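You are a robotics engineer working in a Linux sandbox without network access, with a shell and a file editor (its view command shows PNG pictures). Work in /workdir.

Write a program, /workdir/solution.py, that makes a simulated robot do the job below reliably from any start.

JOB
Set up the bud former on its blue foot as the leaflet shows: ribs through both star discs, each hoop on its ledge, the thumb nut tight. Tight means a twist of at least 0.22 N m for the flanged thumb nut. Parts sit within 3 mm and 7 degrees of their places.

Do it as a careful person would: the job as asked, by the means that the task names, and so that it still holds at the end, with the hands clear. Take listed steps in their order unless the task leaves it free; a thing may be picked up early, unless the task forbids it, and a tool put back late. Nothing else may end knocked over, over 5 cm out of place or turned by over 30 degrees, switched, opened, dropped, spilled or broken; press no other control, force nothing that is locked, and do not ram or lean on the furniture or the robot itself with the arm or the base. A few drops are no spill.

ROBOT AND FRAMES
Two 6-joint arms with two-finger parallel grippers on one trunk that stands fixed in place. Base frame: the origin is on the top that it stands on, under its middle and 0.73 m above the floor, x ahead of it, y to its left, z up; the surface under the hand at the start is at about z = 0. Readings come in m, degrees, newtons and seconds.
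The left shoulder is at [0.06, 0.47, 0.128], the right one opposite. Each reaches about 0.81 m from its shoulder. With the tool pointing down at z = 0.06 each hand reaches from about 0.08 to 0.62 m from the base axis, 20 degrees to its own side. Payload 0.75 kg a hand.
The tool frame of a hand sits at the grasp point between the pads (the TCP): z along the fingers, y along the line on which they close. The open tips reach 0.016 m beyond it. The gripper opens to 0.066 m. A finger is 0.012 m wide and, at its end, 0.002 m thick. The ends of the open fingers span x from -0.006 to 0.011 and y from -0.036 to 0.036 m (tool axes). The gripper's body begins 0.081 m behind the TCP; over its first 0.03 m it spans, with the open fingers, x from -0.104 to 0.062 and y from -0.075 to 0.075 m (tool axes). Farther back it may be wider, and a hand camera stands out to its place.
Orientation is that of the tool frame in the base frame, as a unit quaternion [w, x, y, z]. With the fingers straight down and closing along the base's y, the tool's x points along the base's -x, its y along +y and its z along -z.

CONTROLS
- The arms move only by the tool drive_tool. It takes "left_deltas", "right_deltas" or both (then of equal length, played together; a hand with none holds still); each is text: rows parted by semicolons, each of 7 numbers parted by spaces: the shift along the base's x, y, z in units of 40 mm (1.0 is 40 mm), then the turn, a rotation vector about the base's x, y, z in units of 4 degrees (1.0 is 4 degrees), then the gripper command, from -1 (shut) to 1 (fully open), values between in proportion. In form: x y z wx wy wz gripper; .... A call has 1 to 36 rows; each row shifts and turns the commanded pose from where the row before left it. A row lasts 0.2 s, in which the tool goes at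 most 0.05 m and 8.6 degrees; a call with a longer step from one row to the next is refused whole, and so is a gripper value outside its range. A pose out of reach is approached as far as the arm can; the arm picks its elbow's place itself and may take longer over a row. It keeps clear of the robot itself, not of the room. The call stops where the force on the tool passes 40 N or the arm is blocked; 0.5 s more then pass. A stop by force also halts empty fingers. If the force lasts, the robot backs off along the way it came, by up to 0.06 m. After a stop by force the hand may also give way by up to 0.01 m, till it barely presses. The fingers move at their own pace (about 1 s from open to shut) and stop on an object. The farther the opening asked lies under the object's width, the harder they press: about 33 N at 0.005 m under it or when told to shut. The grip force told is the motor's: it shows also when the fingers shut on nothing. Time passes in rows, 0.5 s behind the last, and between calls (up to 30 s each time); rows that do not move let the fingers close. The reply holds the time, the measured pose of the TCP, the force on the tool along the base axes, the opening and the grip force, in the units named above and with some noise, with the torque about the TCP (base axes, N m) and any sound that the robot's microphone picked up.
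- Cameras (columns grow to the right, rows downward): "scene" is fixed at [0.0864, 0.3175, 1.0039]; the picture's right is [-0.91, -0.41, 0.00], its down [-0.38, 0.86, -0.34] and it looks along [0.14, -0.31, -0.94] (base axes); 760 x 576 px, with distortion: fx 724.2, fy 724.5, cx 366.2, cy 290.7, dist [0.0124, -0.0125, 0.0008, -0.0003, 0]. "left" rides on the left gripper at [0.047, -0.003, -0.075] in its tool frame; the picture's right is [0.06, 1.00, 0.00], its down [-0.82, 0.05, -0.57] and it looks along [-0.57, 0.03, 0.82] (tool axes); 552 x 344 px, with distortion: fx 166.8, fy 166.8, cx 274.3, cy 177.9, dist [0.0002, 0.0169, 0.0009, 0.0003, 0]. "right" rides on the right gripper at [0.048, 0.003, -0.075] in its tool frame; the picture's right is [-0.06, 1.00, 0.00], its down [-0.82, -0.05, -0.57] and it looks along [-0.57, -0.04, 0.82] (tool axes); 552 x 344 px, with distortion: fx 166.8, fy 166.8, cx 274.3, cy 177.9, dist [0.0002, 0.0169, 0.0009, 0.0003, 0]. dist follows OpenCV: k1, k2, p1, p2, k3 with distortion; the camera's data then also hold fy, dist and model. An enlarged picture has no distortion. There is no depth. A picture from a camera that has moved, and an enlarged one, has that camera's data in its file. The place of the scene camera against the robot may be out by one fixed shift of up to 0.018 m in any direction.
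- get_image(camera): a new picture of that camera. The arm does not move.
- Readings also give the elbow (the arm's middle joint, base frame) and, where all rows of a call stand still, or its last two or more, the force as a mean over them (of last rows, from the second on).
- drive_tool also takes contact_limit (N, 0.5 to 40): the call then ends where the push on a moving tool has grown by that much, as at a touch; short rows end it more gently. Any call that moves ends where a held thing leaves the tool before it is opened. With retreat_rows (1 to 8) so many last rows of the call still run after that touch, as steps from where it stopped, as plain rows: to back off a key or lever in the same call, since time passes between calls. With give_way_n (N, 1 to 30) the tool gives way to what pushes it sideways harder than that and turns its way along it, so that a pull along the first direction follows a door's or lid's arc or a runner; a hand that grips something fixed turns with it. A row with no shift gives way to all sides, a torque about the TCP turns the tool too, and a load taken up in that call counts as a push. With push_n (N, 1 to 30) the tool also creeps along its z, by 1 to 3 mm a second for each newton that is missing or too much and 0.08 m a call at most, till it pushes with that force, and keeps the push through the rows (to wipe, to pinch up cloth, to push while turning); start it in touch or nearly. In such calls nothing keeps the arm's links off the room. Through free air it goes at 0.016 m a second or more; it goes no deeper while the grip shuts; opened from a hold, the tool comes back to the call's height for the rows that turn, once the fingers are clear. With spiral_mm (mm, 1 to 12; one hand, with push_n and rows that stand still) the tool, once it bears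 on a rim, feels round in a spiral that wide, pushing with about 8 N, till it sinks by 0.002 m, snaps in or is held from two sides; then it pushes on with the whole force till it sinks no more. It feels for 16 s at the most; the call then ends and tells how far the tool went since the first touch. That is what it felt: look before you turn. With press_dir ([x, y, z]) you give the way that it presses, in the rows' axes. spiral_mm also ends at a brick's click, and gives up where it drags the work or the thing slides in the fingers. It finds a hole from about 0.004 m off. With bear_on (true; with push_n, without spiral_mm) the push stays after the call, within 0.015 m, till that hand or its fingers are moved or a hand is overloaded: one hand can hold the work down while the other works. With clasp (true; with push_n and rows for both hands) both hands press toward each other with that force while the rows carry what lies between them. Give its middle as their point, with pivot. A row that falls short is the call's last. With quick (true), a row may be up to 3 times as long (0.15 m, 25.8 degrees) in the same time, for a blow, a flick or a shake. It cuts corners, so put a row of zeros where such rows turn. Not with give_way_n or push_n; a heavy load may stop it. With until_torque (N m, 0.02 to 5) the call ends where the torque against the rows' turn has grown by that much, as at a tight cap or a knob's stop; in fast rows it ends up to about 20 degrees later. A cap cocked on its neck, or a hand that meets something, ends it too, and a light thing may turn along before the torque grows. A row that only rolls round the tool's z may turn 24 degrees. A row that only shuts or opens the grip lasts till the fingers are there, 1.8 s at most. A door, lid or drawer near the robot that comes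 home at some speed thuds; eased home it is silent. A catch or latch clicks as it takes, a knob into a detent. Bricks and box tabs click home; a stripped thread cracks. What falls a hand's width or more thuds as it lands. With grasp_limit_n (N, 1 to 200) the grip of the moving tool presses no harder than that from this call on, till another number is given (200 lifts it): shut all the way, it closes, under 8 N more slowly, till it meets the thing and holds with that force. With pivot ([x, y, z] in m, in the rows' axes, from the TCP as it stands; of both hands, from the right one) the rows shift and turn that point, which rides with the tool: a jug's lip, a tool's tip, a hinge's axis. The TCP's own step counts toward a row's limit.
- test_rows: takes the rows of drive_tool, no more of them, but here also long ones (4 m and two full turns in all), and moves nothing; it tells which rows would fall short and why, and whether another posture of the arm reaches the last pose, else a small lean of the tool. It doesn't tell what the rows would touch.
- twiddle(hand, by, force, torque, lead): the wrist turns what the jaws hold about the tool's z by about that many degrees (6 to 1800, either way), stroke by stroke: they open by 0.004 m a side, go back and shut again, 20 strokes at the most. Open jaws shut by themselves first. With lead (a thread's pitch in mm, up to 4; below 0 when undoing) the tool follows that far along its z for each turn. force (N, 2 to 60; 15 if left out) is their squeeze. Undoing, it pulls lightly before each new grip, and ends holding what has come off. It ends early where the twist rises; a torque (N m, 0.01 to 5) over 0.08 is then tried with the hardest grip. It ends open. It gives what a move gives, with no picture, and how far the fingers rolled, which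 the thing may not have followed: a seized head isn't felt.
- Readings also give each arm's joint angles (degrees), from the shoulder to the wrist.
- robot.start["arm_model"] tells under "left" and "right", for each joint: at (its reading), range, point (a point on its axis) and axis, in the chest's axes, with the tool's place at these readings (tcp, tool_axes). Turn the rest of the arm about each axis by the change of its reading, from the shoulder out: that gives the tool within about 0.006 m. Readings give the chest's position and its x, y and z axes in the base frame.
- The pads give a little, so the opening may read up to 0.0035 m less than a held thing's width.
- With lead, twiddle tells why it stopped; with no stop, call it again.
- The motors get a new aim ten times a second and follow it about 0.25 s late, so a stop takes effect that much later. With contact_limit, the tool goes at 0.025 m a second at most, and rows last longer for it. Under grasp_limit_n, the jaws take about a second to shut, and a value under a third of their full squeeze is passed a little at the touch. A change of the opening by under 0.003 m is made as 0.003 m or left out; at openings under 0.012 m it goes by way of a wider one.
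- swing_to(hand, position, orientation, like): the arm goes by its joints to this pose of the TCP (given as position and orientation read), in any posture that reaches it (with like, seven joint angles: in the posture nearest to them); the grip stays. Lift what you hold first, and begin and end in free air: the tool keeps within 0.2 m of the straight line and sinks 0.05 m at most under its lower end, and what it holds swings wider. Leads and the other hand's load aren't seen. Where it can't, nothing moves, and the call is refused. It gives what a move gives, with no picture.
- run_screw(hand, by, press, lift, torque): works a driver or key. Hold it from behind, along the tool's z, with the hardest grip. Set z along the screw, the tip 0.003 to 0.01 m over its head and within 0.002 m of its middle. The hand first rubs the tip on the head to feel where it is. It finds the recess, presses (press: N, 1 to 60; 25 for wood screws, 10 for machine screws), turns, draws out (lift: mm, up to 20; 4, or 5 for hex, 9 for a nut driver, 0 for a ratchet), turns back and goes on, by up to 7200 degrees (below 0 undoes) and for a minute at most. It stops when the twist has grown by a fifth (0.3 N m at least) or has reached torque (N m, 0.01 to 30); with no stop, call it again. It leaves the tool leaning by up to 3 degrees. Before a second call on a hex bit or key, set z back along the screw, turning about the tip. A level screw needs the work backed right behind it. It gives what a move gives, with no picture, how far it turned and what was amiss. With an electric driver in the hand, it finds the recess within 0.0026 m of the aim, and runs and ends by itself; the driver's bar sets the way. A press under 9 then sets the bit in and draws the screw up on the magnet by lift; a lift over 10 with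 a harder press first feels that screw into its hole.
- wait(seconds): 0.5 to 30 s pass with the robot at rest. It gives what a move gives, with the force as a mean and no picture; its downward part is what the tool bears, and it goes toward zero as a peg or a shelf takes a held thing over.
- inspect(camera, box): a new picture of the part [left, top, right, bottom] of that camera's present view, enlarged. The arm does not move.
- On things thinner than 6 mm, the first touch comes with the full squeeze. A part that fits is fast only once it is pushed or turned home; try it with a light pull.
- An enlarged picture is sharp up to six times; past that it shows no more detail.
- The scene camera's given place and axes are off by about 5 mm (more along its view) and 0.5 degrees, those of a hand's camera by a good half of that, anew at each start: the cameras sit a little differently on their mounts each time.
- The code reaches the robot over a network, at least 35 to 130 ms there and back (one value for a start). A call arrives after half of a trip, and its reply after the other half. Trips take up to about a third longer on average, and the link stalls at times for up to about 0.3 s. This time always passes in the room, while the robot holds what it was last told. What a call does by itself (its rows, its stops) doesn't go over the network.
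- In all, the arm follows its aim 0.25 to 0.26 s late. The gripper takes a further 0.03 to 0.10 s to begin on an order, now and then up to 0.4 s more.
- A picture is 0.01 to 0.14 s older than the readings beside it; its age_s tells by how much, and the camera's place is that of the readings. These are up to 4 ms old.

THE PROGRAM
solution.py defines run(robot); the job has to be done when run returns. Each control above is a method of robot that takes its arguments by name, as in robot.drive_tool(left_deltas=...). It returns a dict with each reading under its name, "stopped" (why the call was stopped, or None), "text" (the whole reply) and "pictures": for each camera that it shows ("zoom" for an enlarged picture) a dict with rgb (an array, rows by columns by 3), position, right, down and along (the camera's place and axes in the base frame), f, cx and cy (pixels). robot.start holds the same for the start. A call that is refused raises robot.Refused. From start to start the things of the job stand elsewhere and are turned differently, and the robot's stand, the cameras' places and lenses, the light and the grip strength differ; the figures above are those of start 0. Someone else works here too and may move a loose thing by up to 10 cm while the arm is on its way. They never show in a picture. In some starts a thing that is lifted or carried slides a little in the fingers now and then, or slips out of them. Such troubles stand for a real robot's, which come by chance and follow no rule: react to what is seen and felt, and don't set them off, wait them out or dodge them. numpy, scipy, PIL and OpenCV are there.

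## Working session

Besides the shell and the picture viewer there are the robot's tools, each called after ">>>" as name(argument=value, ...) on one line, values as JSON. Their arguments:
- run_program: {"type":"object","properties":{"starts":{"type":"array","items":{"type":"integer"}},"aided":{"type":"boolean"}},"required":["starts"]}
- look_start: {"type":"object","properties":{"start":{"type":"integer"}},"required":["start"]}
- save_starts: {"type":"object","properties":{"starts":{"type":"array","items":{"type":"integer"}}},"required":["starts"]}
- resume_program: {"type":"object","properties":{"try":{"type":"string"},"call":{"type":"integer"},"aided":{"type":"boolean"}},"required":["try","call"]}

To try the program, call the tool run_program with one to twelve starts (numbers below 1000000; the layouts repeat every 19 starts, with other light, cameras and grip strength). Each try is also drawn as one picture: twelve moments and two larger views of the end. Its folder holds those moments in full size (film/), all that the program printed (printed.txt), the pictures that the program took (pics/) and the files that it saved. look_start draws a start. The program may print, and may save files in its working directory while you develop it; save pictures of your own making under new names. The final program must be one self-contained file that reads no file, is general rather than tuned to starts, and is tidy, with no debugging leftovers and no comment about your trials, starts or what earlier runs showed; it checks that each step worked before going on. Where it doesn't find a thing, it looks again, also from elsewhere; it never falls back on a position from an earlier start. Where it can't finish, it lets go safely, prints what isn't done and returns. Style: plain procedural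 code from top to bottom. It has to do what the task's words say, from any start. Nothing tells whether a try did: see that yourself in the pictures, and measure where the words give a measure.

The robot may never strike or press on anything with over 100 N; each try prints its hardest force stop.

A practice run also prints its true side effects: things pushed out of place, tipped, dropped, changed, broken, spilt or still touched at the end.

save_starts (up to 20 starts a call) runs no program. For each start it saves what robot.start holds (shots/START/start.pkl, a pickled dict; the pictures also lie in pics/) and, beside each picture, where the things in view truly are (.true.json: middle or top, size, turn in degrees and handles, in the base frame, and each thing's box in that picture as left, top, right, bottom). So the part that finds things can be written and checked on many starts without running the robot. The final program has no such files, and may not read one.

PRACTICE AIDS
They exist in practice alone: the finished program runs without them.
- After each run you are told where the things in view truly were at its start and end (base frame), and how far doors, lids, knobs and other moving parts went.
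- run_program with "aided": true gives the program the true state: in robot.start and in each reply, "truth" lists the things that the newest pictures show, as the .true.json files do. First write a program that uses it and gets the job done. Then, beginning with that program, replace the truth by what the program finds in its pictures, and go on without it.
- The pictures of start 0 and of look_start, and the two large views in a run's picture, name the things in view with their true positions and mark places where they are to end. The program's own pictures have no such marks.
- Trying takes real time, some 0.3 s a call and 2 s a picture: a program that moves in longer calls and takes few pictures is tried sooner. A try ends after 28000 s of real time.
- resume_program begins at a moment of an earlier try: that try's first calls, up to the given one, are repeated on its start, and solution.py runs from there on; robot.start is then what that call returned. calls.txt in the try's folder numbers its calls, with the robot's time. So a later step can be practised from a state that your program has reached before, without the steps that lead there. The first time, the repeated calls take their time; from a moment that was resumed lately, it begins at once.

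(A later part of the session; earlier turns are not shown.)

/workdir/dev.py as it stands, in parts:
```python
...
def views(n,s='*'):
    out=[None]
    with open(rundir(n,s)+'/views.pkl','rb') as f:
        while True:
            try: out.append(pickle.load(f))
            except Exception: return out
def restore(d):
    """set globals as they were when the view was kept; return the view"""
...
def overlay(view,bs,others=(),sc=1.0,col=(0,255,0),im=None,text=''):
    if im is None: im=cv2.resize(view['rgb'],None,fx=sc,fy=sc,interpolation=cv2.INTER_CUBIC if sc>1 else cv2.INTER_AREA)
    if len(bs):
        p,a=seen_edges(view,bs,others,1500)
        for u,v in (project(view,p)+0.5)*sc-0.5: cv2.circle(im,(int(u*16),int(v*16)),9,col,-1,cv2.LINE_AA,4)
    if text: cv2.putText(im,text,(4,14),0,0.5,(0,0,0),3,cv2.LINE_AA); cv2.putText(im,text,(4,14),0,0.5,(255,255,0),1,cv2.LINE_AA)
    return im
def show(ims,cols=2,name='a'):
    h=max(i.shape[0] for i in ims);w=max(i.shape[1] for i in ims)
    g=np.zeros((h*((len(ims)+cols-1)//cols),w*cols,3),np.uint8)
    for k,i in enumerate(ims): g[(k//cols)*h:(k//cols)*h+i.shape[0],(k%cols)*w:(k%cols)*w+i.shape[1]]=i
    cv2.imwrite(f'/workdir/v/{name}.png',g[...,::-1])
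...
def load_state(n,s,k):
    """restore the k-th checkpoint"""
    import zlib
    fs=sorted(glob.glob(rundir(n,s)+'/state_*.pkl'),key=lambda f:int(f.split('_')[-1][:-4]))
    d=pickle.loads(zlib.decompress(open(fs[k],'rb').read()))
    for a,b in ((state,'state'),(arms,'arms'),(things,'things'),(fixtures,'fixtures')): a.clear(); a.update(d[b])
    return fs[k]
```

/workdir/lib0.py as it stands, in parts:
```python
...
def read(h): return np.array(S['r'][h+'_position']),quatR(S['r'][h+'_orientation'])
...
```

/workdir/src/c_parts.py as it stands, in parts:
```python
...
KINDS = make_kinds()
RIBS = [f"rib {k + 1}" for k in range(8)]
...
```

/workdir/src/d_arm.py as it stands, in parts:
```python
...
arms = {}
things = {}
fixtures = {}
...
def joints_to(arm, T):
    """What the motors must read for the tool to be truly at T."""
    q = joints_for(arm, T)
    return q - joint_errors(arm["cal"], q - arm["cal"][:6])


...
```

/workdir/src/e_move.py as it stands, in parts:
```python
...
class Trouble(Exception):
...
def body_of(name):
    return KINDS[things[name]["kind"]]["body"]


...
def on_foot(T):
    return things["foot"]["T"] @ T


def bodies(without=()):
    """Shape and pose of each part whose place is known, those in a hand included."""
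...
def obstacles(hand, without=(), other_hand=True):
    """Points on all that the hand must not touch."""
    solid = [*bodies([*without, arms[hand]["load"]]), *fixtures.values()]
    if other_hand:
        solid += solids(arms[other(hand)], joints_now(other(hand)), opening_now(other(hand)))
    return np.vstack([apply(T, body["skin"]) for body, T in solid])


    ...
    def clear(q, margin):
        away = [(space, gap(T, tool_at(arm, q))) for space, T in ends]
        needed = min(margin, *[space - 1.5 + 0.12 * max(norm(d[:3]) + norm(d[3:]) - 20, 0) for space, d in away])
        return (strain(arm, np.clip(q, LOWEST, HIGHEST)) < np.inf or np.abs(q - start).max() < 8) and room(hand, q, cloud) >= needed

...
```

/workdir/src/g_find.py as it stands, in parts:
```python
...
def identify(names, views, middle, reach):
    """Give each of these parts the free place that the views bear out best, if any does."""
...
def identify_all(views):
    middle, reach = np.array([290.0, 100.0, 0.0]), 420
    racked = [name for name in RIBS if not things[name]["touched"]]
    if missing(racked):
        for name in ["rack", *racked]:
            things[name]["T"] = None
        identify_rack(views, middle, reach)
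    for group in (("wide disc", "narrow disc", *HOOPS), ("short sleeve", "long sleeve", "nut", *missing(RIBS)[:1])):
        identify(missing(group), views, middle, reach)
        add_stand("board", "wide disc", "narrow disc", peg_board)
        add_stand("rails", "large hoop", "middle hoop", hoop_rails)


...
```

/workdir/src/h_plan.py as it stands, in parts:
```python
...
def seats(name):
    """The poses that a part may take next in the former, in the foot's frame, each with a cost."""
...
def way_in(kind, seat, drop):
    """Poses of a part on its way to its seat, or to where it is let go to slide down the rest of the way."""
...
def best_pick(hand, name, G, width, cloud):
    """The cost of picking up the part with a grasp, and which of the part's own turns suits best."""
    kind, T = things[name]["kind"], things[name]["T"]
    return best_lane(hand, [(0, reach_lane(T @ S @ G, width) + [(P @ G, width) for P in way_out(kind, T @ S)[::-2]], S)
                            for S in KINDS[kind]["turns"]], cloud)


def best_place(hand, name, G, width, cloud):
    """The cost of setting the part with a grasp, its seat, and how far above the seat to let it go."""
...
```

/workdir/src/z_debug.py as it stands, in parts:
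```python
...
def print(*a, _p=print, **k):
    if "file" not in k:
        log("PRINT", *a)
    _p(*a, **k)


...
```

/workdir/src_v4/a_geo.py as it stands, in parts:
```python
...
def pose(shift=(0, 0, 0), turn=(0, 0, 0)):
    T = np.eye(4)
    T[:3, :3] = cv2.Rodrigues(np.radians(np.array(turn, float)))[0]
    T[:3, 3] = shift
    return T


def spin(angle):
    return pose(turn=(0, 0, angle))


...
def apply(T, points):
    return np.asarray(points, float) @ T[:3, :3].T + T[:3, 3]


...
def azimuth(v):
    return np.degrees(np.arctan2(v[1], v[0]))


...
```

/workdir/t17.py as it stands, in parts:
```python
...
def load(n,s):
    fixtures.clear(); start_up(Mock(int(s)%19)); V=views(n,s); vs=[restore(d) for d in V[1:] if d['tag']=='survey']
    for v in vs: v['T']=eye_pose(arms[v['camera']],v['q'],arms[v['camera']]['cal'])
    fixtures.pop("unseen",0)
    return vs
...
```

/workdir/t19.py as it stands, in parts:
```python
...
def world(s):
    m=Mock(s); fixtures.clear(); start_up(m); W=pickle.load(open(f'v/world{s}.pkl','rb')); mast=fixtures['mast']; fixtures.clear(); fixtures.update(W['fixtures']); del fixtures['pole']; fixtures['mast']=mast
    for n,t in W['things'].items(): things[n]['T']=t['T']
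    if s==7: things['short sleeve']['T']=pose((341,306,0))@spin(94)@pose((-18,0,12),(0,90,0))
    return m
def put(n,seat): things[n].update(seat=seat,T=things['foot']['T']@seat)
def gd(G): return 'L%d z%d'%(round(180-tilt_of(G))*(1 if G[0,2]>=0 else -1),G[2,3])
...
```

```bash
cd /workdir && cat > t41.py <<'EOF'
from dev import *
load_state(27,0,0); V=views(27,0)
vs=[restore(V[k]) for k in (125,126,127)]
for t in things.values(): t['touched']=True
name='rib 8'; place=apply(things[name]['last'][0],body_of(name)['middle'])*(1,1,0)
t=time.time(); identify([name],vs,place,160); print(things[name]['T'],time.time()-t)
show([overlay(v,[(body_of(name),things[name]['T'])] if things[name]['T'] is not None else [],bodies([name]),1.0) for v in vs],2)
EOF
python3 t41.py
```

```text
cand rib 8 [204.2    8.13   1.18] 0.51
cand rib 8 [544.53  90.74   7.07] 0.5
cand rib 8 [547.39  27.67   5.  ] 0.46
cand rib 8 [190.39 119.29  -4.6 ] 0.39
cand rib 8 [323.22 -32.35  16.72] 0.31
None 0.9739081859588623
```

View /workdir/v/a.png

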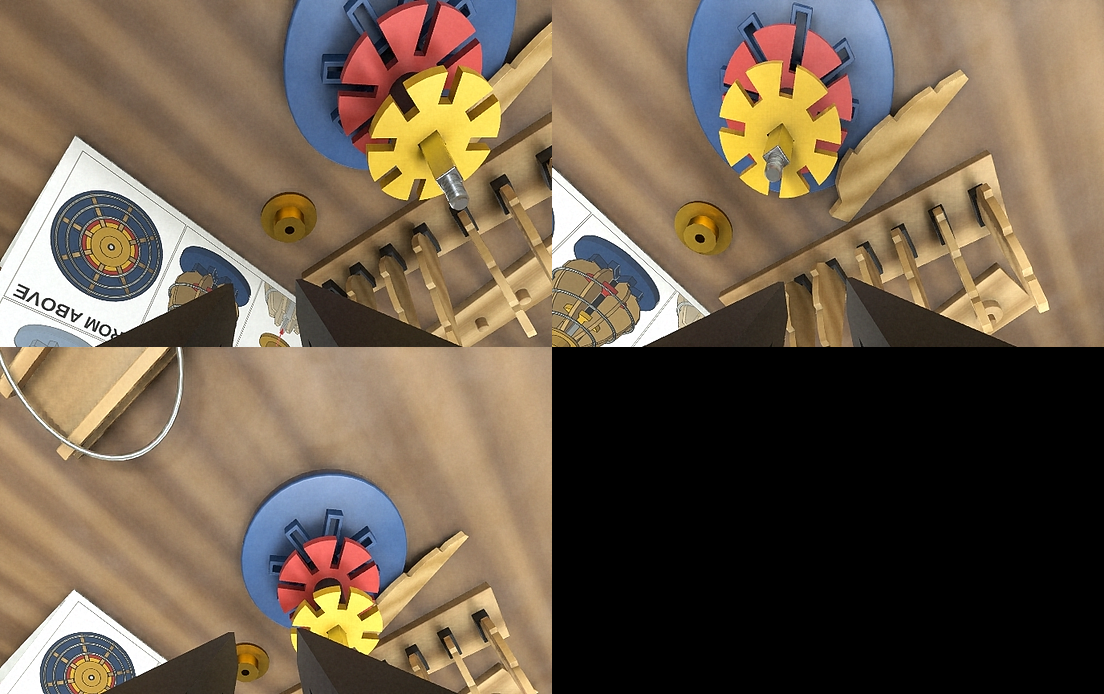

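```bash
cd /workdir && cat t19.py; nproc; free -g; ls v/world*
```

```text
from dev import *
QUIET[0]=True
def world(s):
    m=Mock(s); fixtures.clear(); start_up(m); W=pickle.load(open(f'v/world{s}.pkl','rb')); mast=fixtures['mast']; fixtures.clear(); fixtures.update(W['fixtures']); del fixtures['pole']; fixtures['mast']=mast
    for n,t in W['things'].items(): things[n]['T']=t['T']
    if s==7: things['short sleeve']['T']=pose((341,306,0))@spin(94)@pose((-18,0,12),(0,90,0))
    return m
def put(n,seat): things[n].update(seat=seat,T=things['foot']['T']@seat)
def gd(G): return 'L%d z%d'%(round(180-tilt_of(G))*(1 if G[0,2]>=0 else -1),G[2,3])
def step(kind):
    t0=time.time()
    n=max(pending(kind),key=lambda n:things[n]['T'][0,3]); hand,S,G,w=plan_pick(n,0); txt='%s %s %s'%(n[0]+n.split()[-1][:1],hand[0],gd(G))
    for k in range(4):
        c,pl=best_place(hand,n,G,w,obstacles(hand,[n],False))
        if pl: break
        c,p=plan_handover(hand,n,G,w,placings(other(hand),n)); hand=other(hand); G,w=p[2:]; txt+=' => %s c%.0f'%(gd(G),c)
    put(n,pl[0]); return txt+' c%.1f a%d d%d %.0fs'%(c,azimuth(on_foot(pl[0])[:3,0]),pl[1],time.time()-t0)
if __name__=='__main__':
  for s in map(int,sys.argv[1:]):
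    world(s); t0=time.time()
    out=[]
    for k in STEPS:
        try: out.append(step(k))
        except Exception as e: out.append("FAIL %s %r"%(k,e)); n=pending(k)[0]; put(n,seats(n)[0][1])
    print(s,things['foot']['T'][:2,3].round(),round(time.time()-t0),'s\n  '+' | '.join(out),flush=True)
2
               total        used        free      shared  buff/cache   available
Mem:               3           0           3           0           0           3
Swap:              0           0           0
v/world0.pkl
v/world1.pkl
v/world10.pkl
v/world11.pkl
v/world2.pkl
v/world3.pkl
v/world4.pkl
v/world5.pkl
v/world6.pkl
v/world7.pkl
v/world8.pkl
v/world9.pkl
v/worldb0.pkl
v/worldb10.pkl
v/worldb12.pkl
v/worldb14.pkl
v/worldb15.pkl
v/worldb16.pkl
v/worldb17.pkl
v/worldb18.pkl
v/worldb2.pkl
v/worldb8.pkl
v/worldb9.pkl
```

```bash
cd /workdir && python3 - <<'EOF'
s=open('t19.py').read()
s=s.replace("""W=pickle.load(open(f'v/world{s}.pkl','rb')); mast=fixtures['mast']; fixtures.clear(); fixtures.update(W['fixtures']); del fixtures['pole']; fixtures['mast']=mast""",
"""W=pickle.load(open(f'v/worldb{s}.pkl' if os.path.exists(f'v/worldb{s}.pkl') else f'v/world{s}.pkl','rb')); mast=fixtures['mast']; fixtures.clear(); fixtures.update(W['fixtures']); fixtures.pop('pole',0); fixtures['mast']=mast""")
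s=s.replace("""put(n,pl[0]); return txt+' c%.1f a%d d%d %.0fs'%(c,azimuth(on_foot(pl[0])[:3,0]),pl[1],time.time()-t0)""",
"""bend=min(joints_to(arms[hand],T@G)[2] for T in way_in(kind,*pl))
    put(n,pl[0]); return txt+' c%.1f a%d d%d b%d'%(c,azimuth(on_foot(pl[0])[:3,0]),pl[1],bend)""")
open('t19.py','w').write(s)
EOF
(OMP_NUM_THREADS=1 python3 t19.py 0 1 2 3 4 5 6 7 8 > v/p1.txt 2>&1 &) ; OMP_NUM_THREADS=1 timeout 560 python3 t19.py 9 10 11 12 14 15 16 17 18 > v/p2.txt 2>&1; cat v/p1.txt v/p2.txt
```

```text
0 [325. -32.] 44 s
  ss r L60 z31 c1.2 a0 d8 b73 | wd l L30 z13 c1.0 a-89 d0 b38 | ls l L-40 z45 c1.0 a150 d0 b59 | nd l L30 z15 c0.2 a-89 d0 b66 | r8 l L50 z133 c3.1 a0 d0 b42 | r7 r L-50 z87 c1.0 a-44 d0 b58 | r6 l L-10 z91 c3.1 a45 d0 b32 | r5 l L-20 z92 c0.5 a90 d0 b67 | r4 r L-40 z133 c1.9 a-89 d0 b89 | r3 l L-20 z92 c0.5 a135 d0 b70 | r2 r L-30 z92 c0.8 a-134 d0 b95 | r1 r L-30 z76 c0.2 a-179 d0 b76 | lh r L15 z11 c1.2 a157 d8 b54 | mh r L24 z10 c1.0 a157 d0 b64 | sh r L33 z9 c1.4 a112 d0 b67 | nn l L20 z23 c0.9 a-89 d0 b40
1 [323. -29.] 42 s
  ss r L60 z31 c1.2 a0 d8 b72 | wd l L30 z13 c0.9 a-89 d0 b40 | ls l L30 z49 c0.9 a-89 d0 b48 | nd l L30 z15 c0.2 a-179 d0 b64 | r8 l L50 z133 c3.0 a0 d0 b44 | r7 r L-30 z76 c0.4 a-44 d0 b59 | r6 l L-20 z90 c1.6 a45 d0 b38 | r5 r L-30 z73 c0.3 a-89 d0 b93 | r4 l L-20 z74 c0.3 a90 d0 b73 | r3 l L-20 z74 c0.6 a135 d0 b76 | r2 r L-30 z76 c0.6 a-134 d0 b98 | r1 r L-20 z92 c0.6 a-179 d0 b68 | lh r L15 z11 c1.2 a157 d8 b54 | mh r L15 z11 c2.0 a157 d8 b51 | sh r L24 z10 c1.9 a157 d0 b63 | nn r L10 z23 c0.8 a30 d0 b47
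2 [320. -28.] 47 s
  ss l L60 z31 c1.2 a0 d8 b53 | wd l L30 z13 c0.9 a-89 d0 b40 | ls l L40 z48 c0.8 a-89 d0 b62 | nd l L30 z15 c0.2 a-179 d0 b64 | r8 l L50 z133 c2.9 a0 d0 b44 | r7 r L-40 z91 c0.8 a-44 d0 b59 | r6 l L-30 z76 c0.8 a45 d0 b46 | r5 l L-20 z90 c0.5 a90 d0 b71 | r4 r L-40 z75 c0.5 a-89 d0 b99 | r3 r L-30 z76 c0.6 a-134 d0 b98 | r2 l L-20 z74 c0.6 a135 d0 b77 | r1 l L-20 z74 c0.5 a-179 d0 b52 | lh r L15 z11 c1.2 a157 d8 b54 | mh r L15 z11 c2.0 a157 d8 b52 | sh r L24 z10 c2.2 a157 d0 b63 | nn r L-20 z21 c0.5 a-179 d0 b56
3 [371. -27.] 46 s
  ss l L60 z31 c1.5 a0 d8 b50 | wd l L30 z13 c1.4 a-89 d0 b33 | ls l L-40 z45 c1.1 a150 d0 b55 | nd l L30 z15 c0.3 a-179 d0 b54 | r8 l L50 z133 c3.6 a0 d0 b34 | r7 r L-30 z76 c1.1 a-44 d0 b41 | r6 r L-30 z76 c6.2 a-179 d0 b70 | r5 r L-40 z75 c6.4 a-89 d0 b90 | r4 l L-30 z73 c5.4 a45 d0 b23 | r3 l L-20 z74 c0.3 a90 d0 b65 | r2 r L-30 z76 c0.5 a-134 d0 b92 | r1 l L-20 z74 c0.9 a135 d0 b71 | lh r L24 z10 c0.8 a157 d0 b56 | mh r L24 z10 c1.1 a157 d0 b54 | sh r L33 z9 c1.9 a157 d0 b65 | nn r L20 z23 c0.5 a30 d0 b52
4 [322.  18.] 46 s
  ss l L50 z32 c2.5 a0 d16 b64 | wd l L30 z13 c0.3 a-89 d0 b58 | ls l L30 z49 c0.6 a-89 d0 b62 | nd l L20 z15 c0.2 a-179 d0 b64 | r8 l L30 z134 c2.0 a0 d0 b45 | r7 l L-10 z91 c0.9 a45 d0 b52 | r6 l L-10 z134 c6.3 a135 d0 b61 | r5 r L-50 z133 c2.4 a-44 d0 b45 | r4 l L-20 z92 c0.6 a90 d0 b79 | r3 r L-30 z92 c0.6 a-89 d0 b80 | r2 r L-30 z76 c0.4 a-134 d0 b88 | r1 l L-20 z74 c0.2 a-179 d0 b68 | lh r L24 z10 c0.9 a157 d0 b53 | mh r L24 z10 c1.2 a157 d0 b50 | sh r L33 z9 c1.4 a157 d0 b63 | nn l L10 z23 c1.0 a-59 d0 b43
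5 [322. -35.] 39 s
  ss r L60 z31 c1.2 a0 d8 b73 | wd l L30 z13 c1.0 a-90 d0 b39 | ls r L40 z48 c0.8 a0 d0 b59 | nd l L30 z15 c0.2 a179 d0 b62 | r8 l L50 z133 c3.1 a0 d0 b42 | r7 r L-40 z75 c0.4 a-45 d0 b62 | r6 l L-10 z91 c3.5 a44 d0 b31 | r5 r L-30 z92 c0.7 a-90 d0 b91 | r4 l L-10 z91 c0.9 a89 d0 b57 | r3 r L-30 z76 c0.6 a-135 d0 b99 | r2 l L-10 z91 c1.4 a134 d0 b60 | r1 r L-20 z76 c0.3 a179 d0 b72 | lh r L15 z11 c1.1 a156 d8 b55 | mh r L15 z11 c2.0 a156 d8 b53 | sh r L24 z10 c2.2 a156 d0 b65 | nn l L20 z23 c0.9 a-90 d0 b40
6 [321. -35.] 43 s
  ss r L60 z31 c1.2 a0 d8 b74 | wd l L40 z11 c0.7 a-90 d0 b45 | ls l L40 z48 c0.8 a-90 d0 b60 | nd l L30 z15 c0.2 a-90 d0 b66 | r8 l L50 z133 c3.1 a0 d0 b41 | r7 r L-40 z72 c0.4 a-45 d0 b62 | r6 l L-10 z91 c3.1 a44 d0 b32 | r5 l L-20 z92 c0.5 a89 d0 b67 | r4 r L-40 z133 c2.0 a-90 d0 b90 | r3 r L-20 z92 c0.7 a-135 d0 b87 | r2 l L-10 z91 c1.4 a134 d0 b60 | r1 r L-20 z76 c0.3 a179 d0 b72 | lh r L15 z11 c1.1 a157 d8 b56 | mh r L15 z11 c2.0 a157 d8 b53 | sh r L24 z10 c1.9 a157 d0 b65 | nn l L20 z23 c0.9 a-90 d0 b40
7 [323. -31.] 46 s
  ss l L60 z31 c1.3 a0 d8 b52 | wd l L30 z13 c1.0 a-89 d0 b39 | ls l L-40 z45 c1.0 a150 d0 b60 | nd l L30 z15 c0.2 a-179 d0 b63 | r8 l L50 z133 c3.0 a0 d0 b42 | r7 r L-60 z69 c0.7 a-44 d0 b60 | r6 l L-10 z91 c2.8 a45 d0 b33 | r5 l L-10 z91 c0.9 a90 d0 b58 | r4 r L-50 z133 c2.1 a-89 d0 b96 | r3 l L-20 z92 c0.5 a135 d0 b71 | r2 r L-20 z92 c0.6 a-134 d0 b86 | r1 r L-20 z76 c0.3 a-179 d0 b71 | lh r L15 z11 c1.2 a157 d8 b55 | mh r L33 z9 c0.8 a-157 d0 b58 | sh r L33 z9 c1.4 a112 d0 b67 | nn r L-10 z22 c1.0 a-179 d0 b45
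8 [323. -32.] 46 s
  ss l L60 z31 c1.2 a0 d8 b53 | wd l L30 z13 c1.0 a-90 d0 b39 | ls l L40 z48 c0.8 a-90 d0 b60 | nd l L30 z15 c0.2 a179 d0 b63 | r8 l L50 z133 c3.0 a0 d0 b42 | r7 r L-30 z76 c0.4 a-45 d0 b60 | r6 l L-20 z92 c2.0 a44 d0 b36 | r5 l L-20 z92 c0.5 a89 d0 b68 | r4 r L-30 z92 c0.6 a-90 d0 b90 | r3 r L-30 z76 c0.6 a-135 d0 b98 | r2 l L-10 z91 c1.3 a134 d0 b61 | r1 r L-20 z76 c0.3 a179 d0 b71 | lh r L15 z11 c1.2 a157 d8 b55 | mh r L15 z11 c2.0 a157 d8 b52 | sh r L24 z10 c2.2 a157 d0 b64 | nn r L-10 z22 c1.0 a179 d0 b46
9 [369. -33.] 42 s
  ss l L60 z31 c1.3 a0 d8 b48 | wd l L30 z13 c1.6 a-90 d0 b31 | ls l L-40 z45 c1.1 a149 d0 b53 | nd l L30 z15 c0.4 a179 d0 b52 | r8 l L65 z131 c3.3 a0 d0 b46 | r7 r L-30 z92 c1.3 a-45 d0 b43 | r6 r L-30 z92 c6.6 a179 d0 b69 | r5 r L-30 z76 c6.3 a-90 d0 b85 | r4 l L-20 z74 c6.3 a89 d0 b63 | r3 r L-30 z76 c6.6 a-135 d0 b94 | r2 l L-20 z74 c7.0 a134 d0 b69 | r1 l L-40 z72 c6.6 a44 d0 b19 | lh r L24 z10 c0.9 a157 d0 b59 | mh r L24 z10 c1.1 a157 d0 b56 | sh r L33 z9 c1.4 a112 d0 b61 | nn r L10 z23 c1.5 a29 d0 b37
10 [365.  21.] 46 s
  ss l L60 z31 c1.2 a0 d8 b67 | wd l L30 z13 c0.4 a-89 d0 b55 | ls l L30 z49 c0.7 a-89 d0 b53 | nd l L20 z15 c0.3 a-179 d0 b56 | r8 l L30 z134 c2.5 a0 d0 b35 | r7 l L30 z134 c8.3 a-89 d0 b38 | r6 l L-10 z91 c1.7 a45 d0 b40 | r5 l L-10 z134 c6.4 a135 d0 b54 | r4 l L-20 z92 c6.6 a90 d0 b72 | r3 l L-20 z92 c6.6 a-179 d0 b60 | r2 r L-50 z133 c7.1 a-44 d0 b21 | r1 r L-30 z76 c0.4 a-134 d0 b82 | lh r L24 z10 c1.2 a157 d0 b43 | mh r L24 z10 c1.5 a157 d0 b40 | sh r L24 z10 c2.9 a157 d0 b39 | nn l L20 z23 c0.5 a-59 d0 b51
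11 [322. -26.] 41 s
  ss l L60 z31 c1.2 a0 d8 b55 | wd l L30 z13 c0.8 a-90 d0 b42 | ls l L30 z49 c0.8 a-90 d0 b49 | nd l L20 z15 c0.3 a-90 d0 b55 | r8 l L50 z133 c2.9 a0 d0 b45 | r7 r L-30 z76 c0.4 a-45 d0 b59 | r6 l L-20 z92 c1.7 a44 d0 b39 | r5 l L-20 z92 c0.5 a89 d0 b69 | r4 r L-30 z92 c0.6 a-90 d0 b89 | r3 r L-30 z76 c0.6 a-135 d0 b97 | r2 l L-20 z92 c0.5 a134 d0 b72 | r1 l L-20 z74 c0.5 a179 d0 b53 | lh r L15 z11 c1.2 a157 d8 b53 | mh r L15 z11 c2.0 a157 d8 b51 | sh r L15 z11 c3.8 a67 d24 b48 | nn r L10 z23 c0.8 a29 d0 b46
12 [319.  71.] 60 s
  ss l L60 z31 c1.2 a15 d8 b71 | wd l L30 z13 c0.2 a-89 d0 b74 | ls l L20 z49 c0.6 a-89 d0 b64 | nd l L20 z15 c0.1 a-179 d0 b76 | r8 l L10 z134 c1.1 a0 d0 b45 | r7 l L-20 z92 c0.5 a45 d0 b67 | r6 l L-10 z133 c6.2 a-179 d0 b67 | r5 l L-20 z92 c6.5 a90 d0 b90 | r4 l L-20 z92 c6.7 a135 d0 b95 | r3 r L-60 z132 c3.8 a-44 d0 b31 | r2 r L-40 z91 c0.8 a-89 d0 b78 | r1 l L-20 z74 c1.0 a-134 d0 b41 | lh l L24 z10 c0.8 a67 d0 b71 | mh r L33 z9 c1.0 a157 d0 b48 | sh l L33 z9 c1.4 a-22 d0 b67 | nn l L-20 z21 c0.3 a60 d0 b66
14 [319. -30.] 42 s
  ss l L50 z32 c2.6 a-14 d16 b61 | wd l L30 z13 c0.9 a-89 d0 b40 | ls l L-40 z45 c1.0 a150 d0 b60 | nd l L30 z15 c0.2 a-179 d0 b64 | r8 l L50 z133 c3.0 a0 d0 b44 | r7 r L-40 z75 c0.4 a-44 d0 b61 | r6 l L-20 z92 c1.7 a45 d0 b39 | r5 l L-20 z92 c0.5 a90 d0 b69 | r4 r L-30 z92 c0.6 a-89 d0 b90 | r3 r L-30 z76 c0.6 a-134 d0 b98 | r2 l L-10 z91 c1.3 a135 d0 b62 | r1 r L-20 z76 c0.3 a-179 d0 b71 | lh r L15 z11 c1.2 a157 d8 b55 | mh r L15 z11 c2.0 a157 d8 b52 | sh r L24 z10 c2.2 a157 d0 b64 | nn r L10 z23 c0.7 a30 d0 b48
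15 [321. -28.] 44 s
  ss r L60 z31 c1.2 a0 d8 b73 | wd l L30 z13 c0.9 a-89 d0 b40 | ls l L-30 z46 c1.0 a90 d0 b51 | nd l L30 z15 c0.2 a-179 d0 b64 | r8 l L50 z133 c2.9 a0 d0 b44 | r7 r L-50 z91 c1.0 a-44 d0 b59 | r6 l L-20 z90 c1.5 a45 d0 b39 | r5 l L-20 z92 c0.5 a90 d0 b69 | r4 r L-30 z92 c0.6 a-89 d0 b90 | r3 l L-20 z90 c0.8 a135 d0 b73 | r2 r L-30 z76 c0.6 a-134 d0 b98 | r1 l L-20 z74 c0.5 a-179 d0 b52 | lh r L15 z11 c1.2 a157 d8 b54 | mh r L24 z10 c1.1 a157 d0 b64 | sh r L24 z10 c1.9 a157 d0 b63 | nn r L20 z23 c0.3 a30 d0 b61
16 [372. -33.] 56 s
  ss l L60 z31 c1.3 a0 d8 b48 | wd l L30 z13 c1.6 a-90 d0 b32 | ls l L40 z48 c0.9 a-90 d0 b49 | nd l L30 z15 c0.4 a179 d0 b52 | r8 l L65 z131 c3.3 a0 d0 b46 | r7 r L-50 z91 c1.6 a-45 d0 b42 | r6 r L-50 z133 c6.5 a179 d0 b72 | r5 r L-50 z133 c8.0 a-90 d0 b88 | r4 r L-30 z92 c6.8 a-135 d0 b90 | r3 l L-20 z132 c6.7 a89 d0 b46 | r2 l L-20 z92 c6.6 a134 d0 b64 | r1 l L-20 z74 => L80 z103 c33 => L-80 z129 c13 c7.7 a44 d0 b18 | lh r L24 z10 c0.9 a156 d0 b58 | mh r L24 z10 c1.0 a156 d0 b56 | sh r L33 z9 c1.4 a111 d0 b61 | nn r L10 z23 c1.6 a29 d0 b36
17 [317. -33.] 48 s
  ss l L60 z31 c1.3 a0 d8 b52 | wd l L30 z13 c1.0 a-89 d0 b39 | ls r L30 z49 c0.6 a90 d0 b66 | nd l L30 z15 c0.2 a-179 d0 b63 | r8 l L50 z133 c3.0 a0 d0 b43 | r7 r L-50 z75 c0.5 a-44 d0 b62 | r6 l L-20 z90 c1.6 a45 d0 b39 | r5 l L-20 z92 c0.5 a90 d0 b68 | r4 r L-30 z76 c0.4 a-89 d0 b94 | r3 r L-30 z76 c0.6 a-134 d0 b99 | r2 l L-20 z92 c0.5 a135 d0 b71 | r1 r L-30 z76 c0.2 a-179 d0 b76 | lh r L15 z11 c1.1 a157 d8 b56 | mh r L24 z10 c1.0 a157 d0 b66 | sh r L24 z10 c2.2 a157 d0 b65 | nn l L20 z23 c0.8 a-89 d0 b42
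18 [380. -27.] 51 s
  ss l L60 z31 c1.3 a0 d8 b49 | wd l L30 z15 c0.9 a-90 d8 b62 | ls r L40 z48 c0.7 a89 d0 b63 | nd l L30 z15 c0.2 a-90 d0 b60 | r8 l L65 z131 c3.3 a0 d0 b46 | r7 l L30 z134 => L-40 z72 c3 c1.4 a-45 d0 b38 | r6 l L-10 z91 c7.0 a89 d0 b47 | r5 l L-20 z92 c6.5 a134 d0 b64 | r4 l L-20 z92 c7.3 a179 d0 b40 | r3 r L-50 z133 c7.9 a-90 d0 b85 | r2 r L-30 z76 c6.5 a-135 d0 b91 | FAIL rib TypeError('Value after * must be an iterable, not NoneType') | lh r L24 z10 c0.9 a157 d0 b55 | mh r L24 z10 c1.1 a157 d0 b53 | sh r L24 z10 c2.1 a157 d0 b52 | nn l L30 z22 c0.6 a-60 d0 b48
```

```bash
cd /workdir && cat > t31.py <<'EOF'
from t19 import *
for s in map(int,sys.argv[1:]):
    world(s); F=things['foot']['T']; print('layout',s,F[:2,3].round(),'rack x',[round(things[r]['T'][0,3]) for r in RIBS], 'y',[round(things[RIBS[k]]['T'][1,3]) for k in (0,7)],'yaw',round(azimuth(things[RIBS[0]]['T'][:3,0])))
    for n in ['short sleeve','wide disc','long sleeve','narrow disc']: put(n,seats(n)[0][1])
    gs=KINDS['rib']['grasps'][:-12]
    picks={}
    for h in arms:
        cl={n:obstacles(h,[n],False) for n in RIBS}
        picks[h]=np.array([[best_pick(h,n,G,w,cl[n])[0] for n in RIBS] for c,w,G in gs])
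    for k,a in enumerate((0,-45,45,-90,90)):
        seat=pose((0,0,16))@spin(a); row=[]
        n=RIBS[0]
        g=best_place.__globals__; old=g['seats']; g['seats']=lambda n:[(0,seat)]
        for nb in ((),(-a,) if abs(a)==45 else (45,-45)):
          tot=[];pls=[]
          for h in arms:
            cl=np.vstack([obstacles(h,[n],False)]+[apply(F@seat@spin(b),body_of(n)['skin']) for b in nb])
            pl=np.array([c+best_place(h,n,G,w,cl)[0] for c,w,G in gs]); pls.append('%s %4.1f(%2d)%9s'%(h[0],pl.min(),np.isfinite(pl).sum(),gd(gs[pl.argmin()][2])))
            tot.append((pl[:,None]+picks[h]).min(0))
          row.append('%s %s'%(' '.join(pls),' '.join('%3.0f'%v if v<99 else '  -' for v in np.min(tot,0))))
        g['seats']=old
        print('%5d'%a,' | '.join(row),flush=True)
EOF
(OMP_NUM_THREADS=1 python3 t31.py 3 9 10 12 > v/p1.txt 2>&1 &) ; OMP_NUM_THREADS=1 timeout 560 python3 t31.py 16 18 4 0 > v/p2.txt 2>&1; sleep 5; cat v/p1.txt v/p2.txt
```

```text
layout 3 [371. -27.] rack x [113, 149, 185, 220, 256, 291, 327, 362] y [136, 174] yaw -81
    0 l  5.2( 6) L65 z131 r  4.3(10) L30 z134   -   -   -   -   8   7   6   6 | l  inf( 0)L-80 z124 r  inf( 0)L-80 z124   -   -   -   -   -   -   -   -
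  -45 l  5.1( 1) L40 z133 r  1.1(47) L-20 z74   2   2   2   2   2   3   4   6 | l  inf( 0)L-80 z124 r  1.2(41) L-20 z74   2   2   2   2   2   3   4   8
   45 l  4.6(29) L-50 z71 r  3.9( 2) L30 z134   7   7   7   7   7   9  11   - | l  4.6(29) L-50 z71 r  inf( 0)L-80 z124   7   7   7   7   7   9  11   -
  -90 l  5.0( 4) L50 z133 r  0.2(48) L-20 z76   1   1   1   1   1   2   3   5 | l  inf( 0)L-80 z124 r  0.3(40) L-20 z74   2   1   1   1   1   2   3   7
   90 l  0.7(15) L-20 z92 r  4.1(10) L30 z134   2   2   2   2   2   2   3   3 | l  1.0( 9) L-20 z92 r  inf( 0)L-80 z124   3   3   3   3   3   3   3   3
layout 9 [369. -33.] rack x [167, 203, 239, 275, 311, 347, 383, 418] y [164, 141] yaw -95
    0 l  5.3( 6) L65 z131 r  4.0(10) L30 z134   -   8   7   6   6   6   6   6 | l  inf( 0)L-80 z124 r  inf( 0)L-80 z124   -   -   -   -   -   -   -   -
  -45 l  5.3( 1) L40 z133 r  0.9(54) L-20 z74   2   2   2   2   2   3   4   5 | l  inf( 0)L-80 z124 r  0.9(43) L-20 z74   2   2   2   2   2   3   4   6
   45 l  inf( 0)L-80 z124 r  3.8( 3) L30 z134   -   -   -   -   -   -   -   - | l  inf( 0)L-80 z124 r  inf( 0)L-80 z124   -   -   -   -   -   -   -   -
  -90 l  5.1( 3) L50 z133 r  0.3(49) L-20 z76   2   2   2   2   2   2   3   4 | l  inf( 0)L-80 z124 r  0.3(40) L-20 z74   2   2   2   2   2   2   3   6
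   90 l  0.8(15) L-20 z92 r  3.9(10) L30 z134   2   2   2   2   2   3   5   8 | l  1.0( 9) L-20 z92 r  inf( 0)L-80 z124   3   3   3   3   3   3   6   8
layout 10 [365.  21.] rack x [280, 316, 352, 388, 424, 460, 496, 532] y [205, 197] yaw -92
    0 l  4.4(10) L30 z134 r  5.1( 6) L65 z131   5   5   5   5   5   5   5   5 | l  inf( 0)L-80 z124 r  inf( 0)L-80 z124   -   -   -   -   -   -   -   -
  -45 l  4.0( 2) L30 z134 r  3.5(32) L-40 z72   4   4   4   4   4   4   4   5 | l  inf( 0)L-80 z124 r  3.5(32) L-40 z72   4   8  12   -   -  11   -   -
   45 l  1.7(17) L-20 z92 r  4.8( 2) L40 z133   3   3   3   4   4   5   -   - | l  1.7(11) L-20 z76 r  inf( 0)L-80 z124   3   3   3   4   4   5   -   -
  -90 l  4.1( 6) L30 z134 r  0.3(48) L-20 z76   2   3   4   4   4   4   4   5 | l  inf( 0)L-80 z124 r  0.4(42) L-20 z74   2   4   7   -   -   9   -   -
   90 l  0.6(17) L-20 z92 r  4.7( 7) L50 z133   2   2   2   2   2   4   6   - | l  0.9( 9) L-20 z92 r  inf( 0)L-80 z124   2   2   3   3   3   4   -   -
layout 12 [319.  71.] rack x [174, 210, 246, 282, 318, 354, 390, 426] y [247, 249] yaw -90
    0 l  2.3(25)   L0 z92 r  5.9( 4) L65 z131   6   3   3   3   3   3   3   3 | l  4.6( 5) L-10 z91 r  inf( 0)L-80 z124   6   6   6   8   8   7   6   6
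  -45 l  3.0( 4) L10 z134 r  2.6(23) L-50 z75   4   4   3   3   3   3   3   3 | l  inf( 0)L-80 z124 r  2.6(23) L-50 z75   4   4   7   -   -   -   -   -
   45 l  0.7(25) L-20 z92 r  6.2( 1) L40 z133   1   1   1   1   1   1   1   2 | l  0.8( 9) L-20 z92 r  inf( 0)L-80 z124   3   3   2   2   2   2   2   3
  -90 l  2.8(14) L10 z134 r  0.3(49) L-20 z76   2   2   3   3   3   3   3   3 | l  inf( 0)L-80 z124 r  0.5(44) L-20 z76   2   2   4   -   -   -   -   -
   90 l  0.7(21) L-10 z91 r  4.9( 6) L50 z133   1   1   1   1   1   1   1   2 | l  0.9( 9) L-10 z91 r  inf( 0)L-80 z124   3   2   2   2   2   2   2   3
layout 16 [372. -33.] rack x [245, 281, 317, 353, 389, 425, 461, 497] y [148, 152] yaw -89
    0 l  5.3( 6) L65 z131 r  4.1(10) L30 z134   7   7   6   6   6   6   6   6 | l  inf( 0)L-80 z124 r  inf( 0)L-80 z124   -   -   -   -   -   -   -   -
  -45 l  5.4( 1) L40 z133 r  0.9(54) L-20 z74   2   2   3   4   4   5   5   5 | l  inf( 0)L-80 z124 r  1.0(46) L-20 z74   2   2   3   4   6   7   6   5
   45 l  inf( 0)L-80 z124 r  3.8( 3) L30 z134   -   -   -   -   -   -   -   - | l  inf( 0)L-80 z124 r  inf( 0)L-80 z124   -   -   -   -   -   -   -   -
  -90 l  5.1( 3) L50 z133 r  0.3(49) L-20 z76   1   1   2   3   4   5   5   5 | l  inf( 0)L-80 z124 r  0.3(40) L-20 z74   1   1   2   3   5   6   5   5
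   90 l  0.8(15) L-20 z92 r  4.0(10) L30 z134   2   2   3   4   6   7   -   - | l  1.0( 9) L-20 z92 r  inf( 0)L-80 z124   3   3   3   4   6   7   -   -
layout 18 [380. -27.] rack x [275, 311, 347, 383, 419, 455, 491, 527] y [186, 182] yaw -91
    0 l  5.3( 6) L65 z131 r  4.5( 9) L30 z134   7   6   6   6   6   6   6   6 | l  inf( 0)L-80 z124 r  inf( 0)L-80 z124   -   -   -   -   -   -   -   -
  -45 l  5.3( 1) L40 z133 r  1.4(49) L-20 z74   3   3   4   6   6   6   6   6 | l  inf( 0)L-80 z124 r  1.4(43) L-20 z74   3   3   4   6   -   -   -   -
   45 l  inf( 0)L-80 z124 r  4.1( 2) L30 z134   -   -   -   -   -   -   -   - | l  inf( 0)L-80 z124 r  inf( 0)L-80 z124   -   -   -   -   -   -   -   -
  -90 l  5.1( 4) L50 z133 r  0.2(49) L-20 z76   2   2   3   5   5   5   5   6 | l  inf( 0)L-80 z124 r  0.3(40) L-20 z74   2   2   3   5   -   -   -   -
   90 l  0.8(15) L-20 z92 r  4.3( 9) L30 z134   2   2   2   3   4   6   -   - | l  1.0( 9) L-20 z92 r  inf( 0)L-80 z124   3   3   3   3   4   6   -   -
layout 4 [322.  18.] rack x [195, 230, 266, 302, 338, 374, 410, 446] y [201, 185] yaw -94
    0 l  3.8(12) L30 z134 r  4.8( 8) L50 z133   7   7   4   4   4   4   4   4 | l  inf( 0)L-80 z124 r  inf( 0)L-80 z124   -   -   -   -   -   -   -   -
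  -45 l  3.6( 4) L30 z134 r  0.9(49) L-20 z74   2   2   3   4   4   4   4   4 | l  inf( 0)L-80 z124 r  0.9(43) L-20 z74   2   2   3   5   6   7   6   5
   45 l  1.0(21) L-20 z92 r  4.5( 3) L30 z134   2   2   2   2   2   2   3   4 | l  1.1( 9) L-20 z92 r  inf( 0)L-80 z124   3   3   3   3   3   3   3   4
  -90 l  3.7( 7) L30 z134 r  0.3(50) L-20 z76   2   2   2   4   4   4   4   4 | l  inf( 0)L-80 z124 r  0.4(41) L-20 z74   2   2   2   5   6   7   6   5
   90 l  0.7(19) L-20 z92 r  4.6( 8) L30 z134   1   1   2   2   2   2   2   3 | l  0.9( 9) L-20 z92 r  inf( 0)L-80 z124   3   3   3   2   3   3   3   4
layout 0 [325. -32.] rack x [234, 270, 306, 342, 378, 414, 450, 486] y [159, 150] yaw -92
    0 l  5.1( 8) L50 z133 r  3.6(12) L30 z134   7   6   6   6   6   5   5   5 | l  inf( 0)L-80 z124 r  inf( 0)L-80 z124   -   -   -   -   -   -   -   -
  -45 l  4.7( 3) L40 z133 r  0.4(63) L-20 z74   2   2   2   3   3   3   3   3 | l  inf( 0)L-80 z124 r  0.5(48) L-20 z74   2   2   2   3   4   3   3   3
   45 l  1.5(14) L-20 z76 r  3.5( 3) L30 z134   4   4   4   5   5   7   -   - | l  1.5(11) L-20 z76 r  inf( 0)L-80 z124   4   4   4   5   6   7   -   -
  -90 l  4.9( 5) L50 z133 r  0.3(52) L-20 z76   2   2   2   3   3   3   3   4 | l  inf( 0)L-80 z124 r  0.3(42) L-20 z74   2   2   2   3   4   3   3   4
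   90 l  0.7(18) L-20 z92 r  3.6(11) L30 z134   2   2   2   3   3   4  10   - | l  0.9(11) L-20 z92 r  inf( 0)L-80 z124   3   3   3   3   3   5   -   -
```

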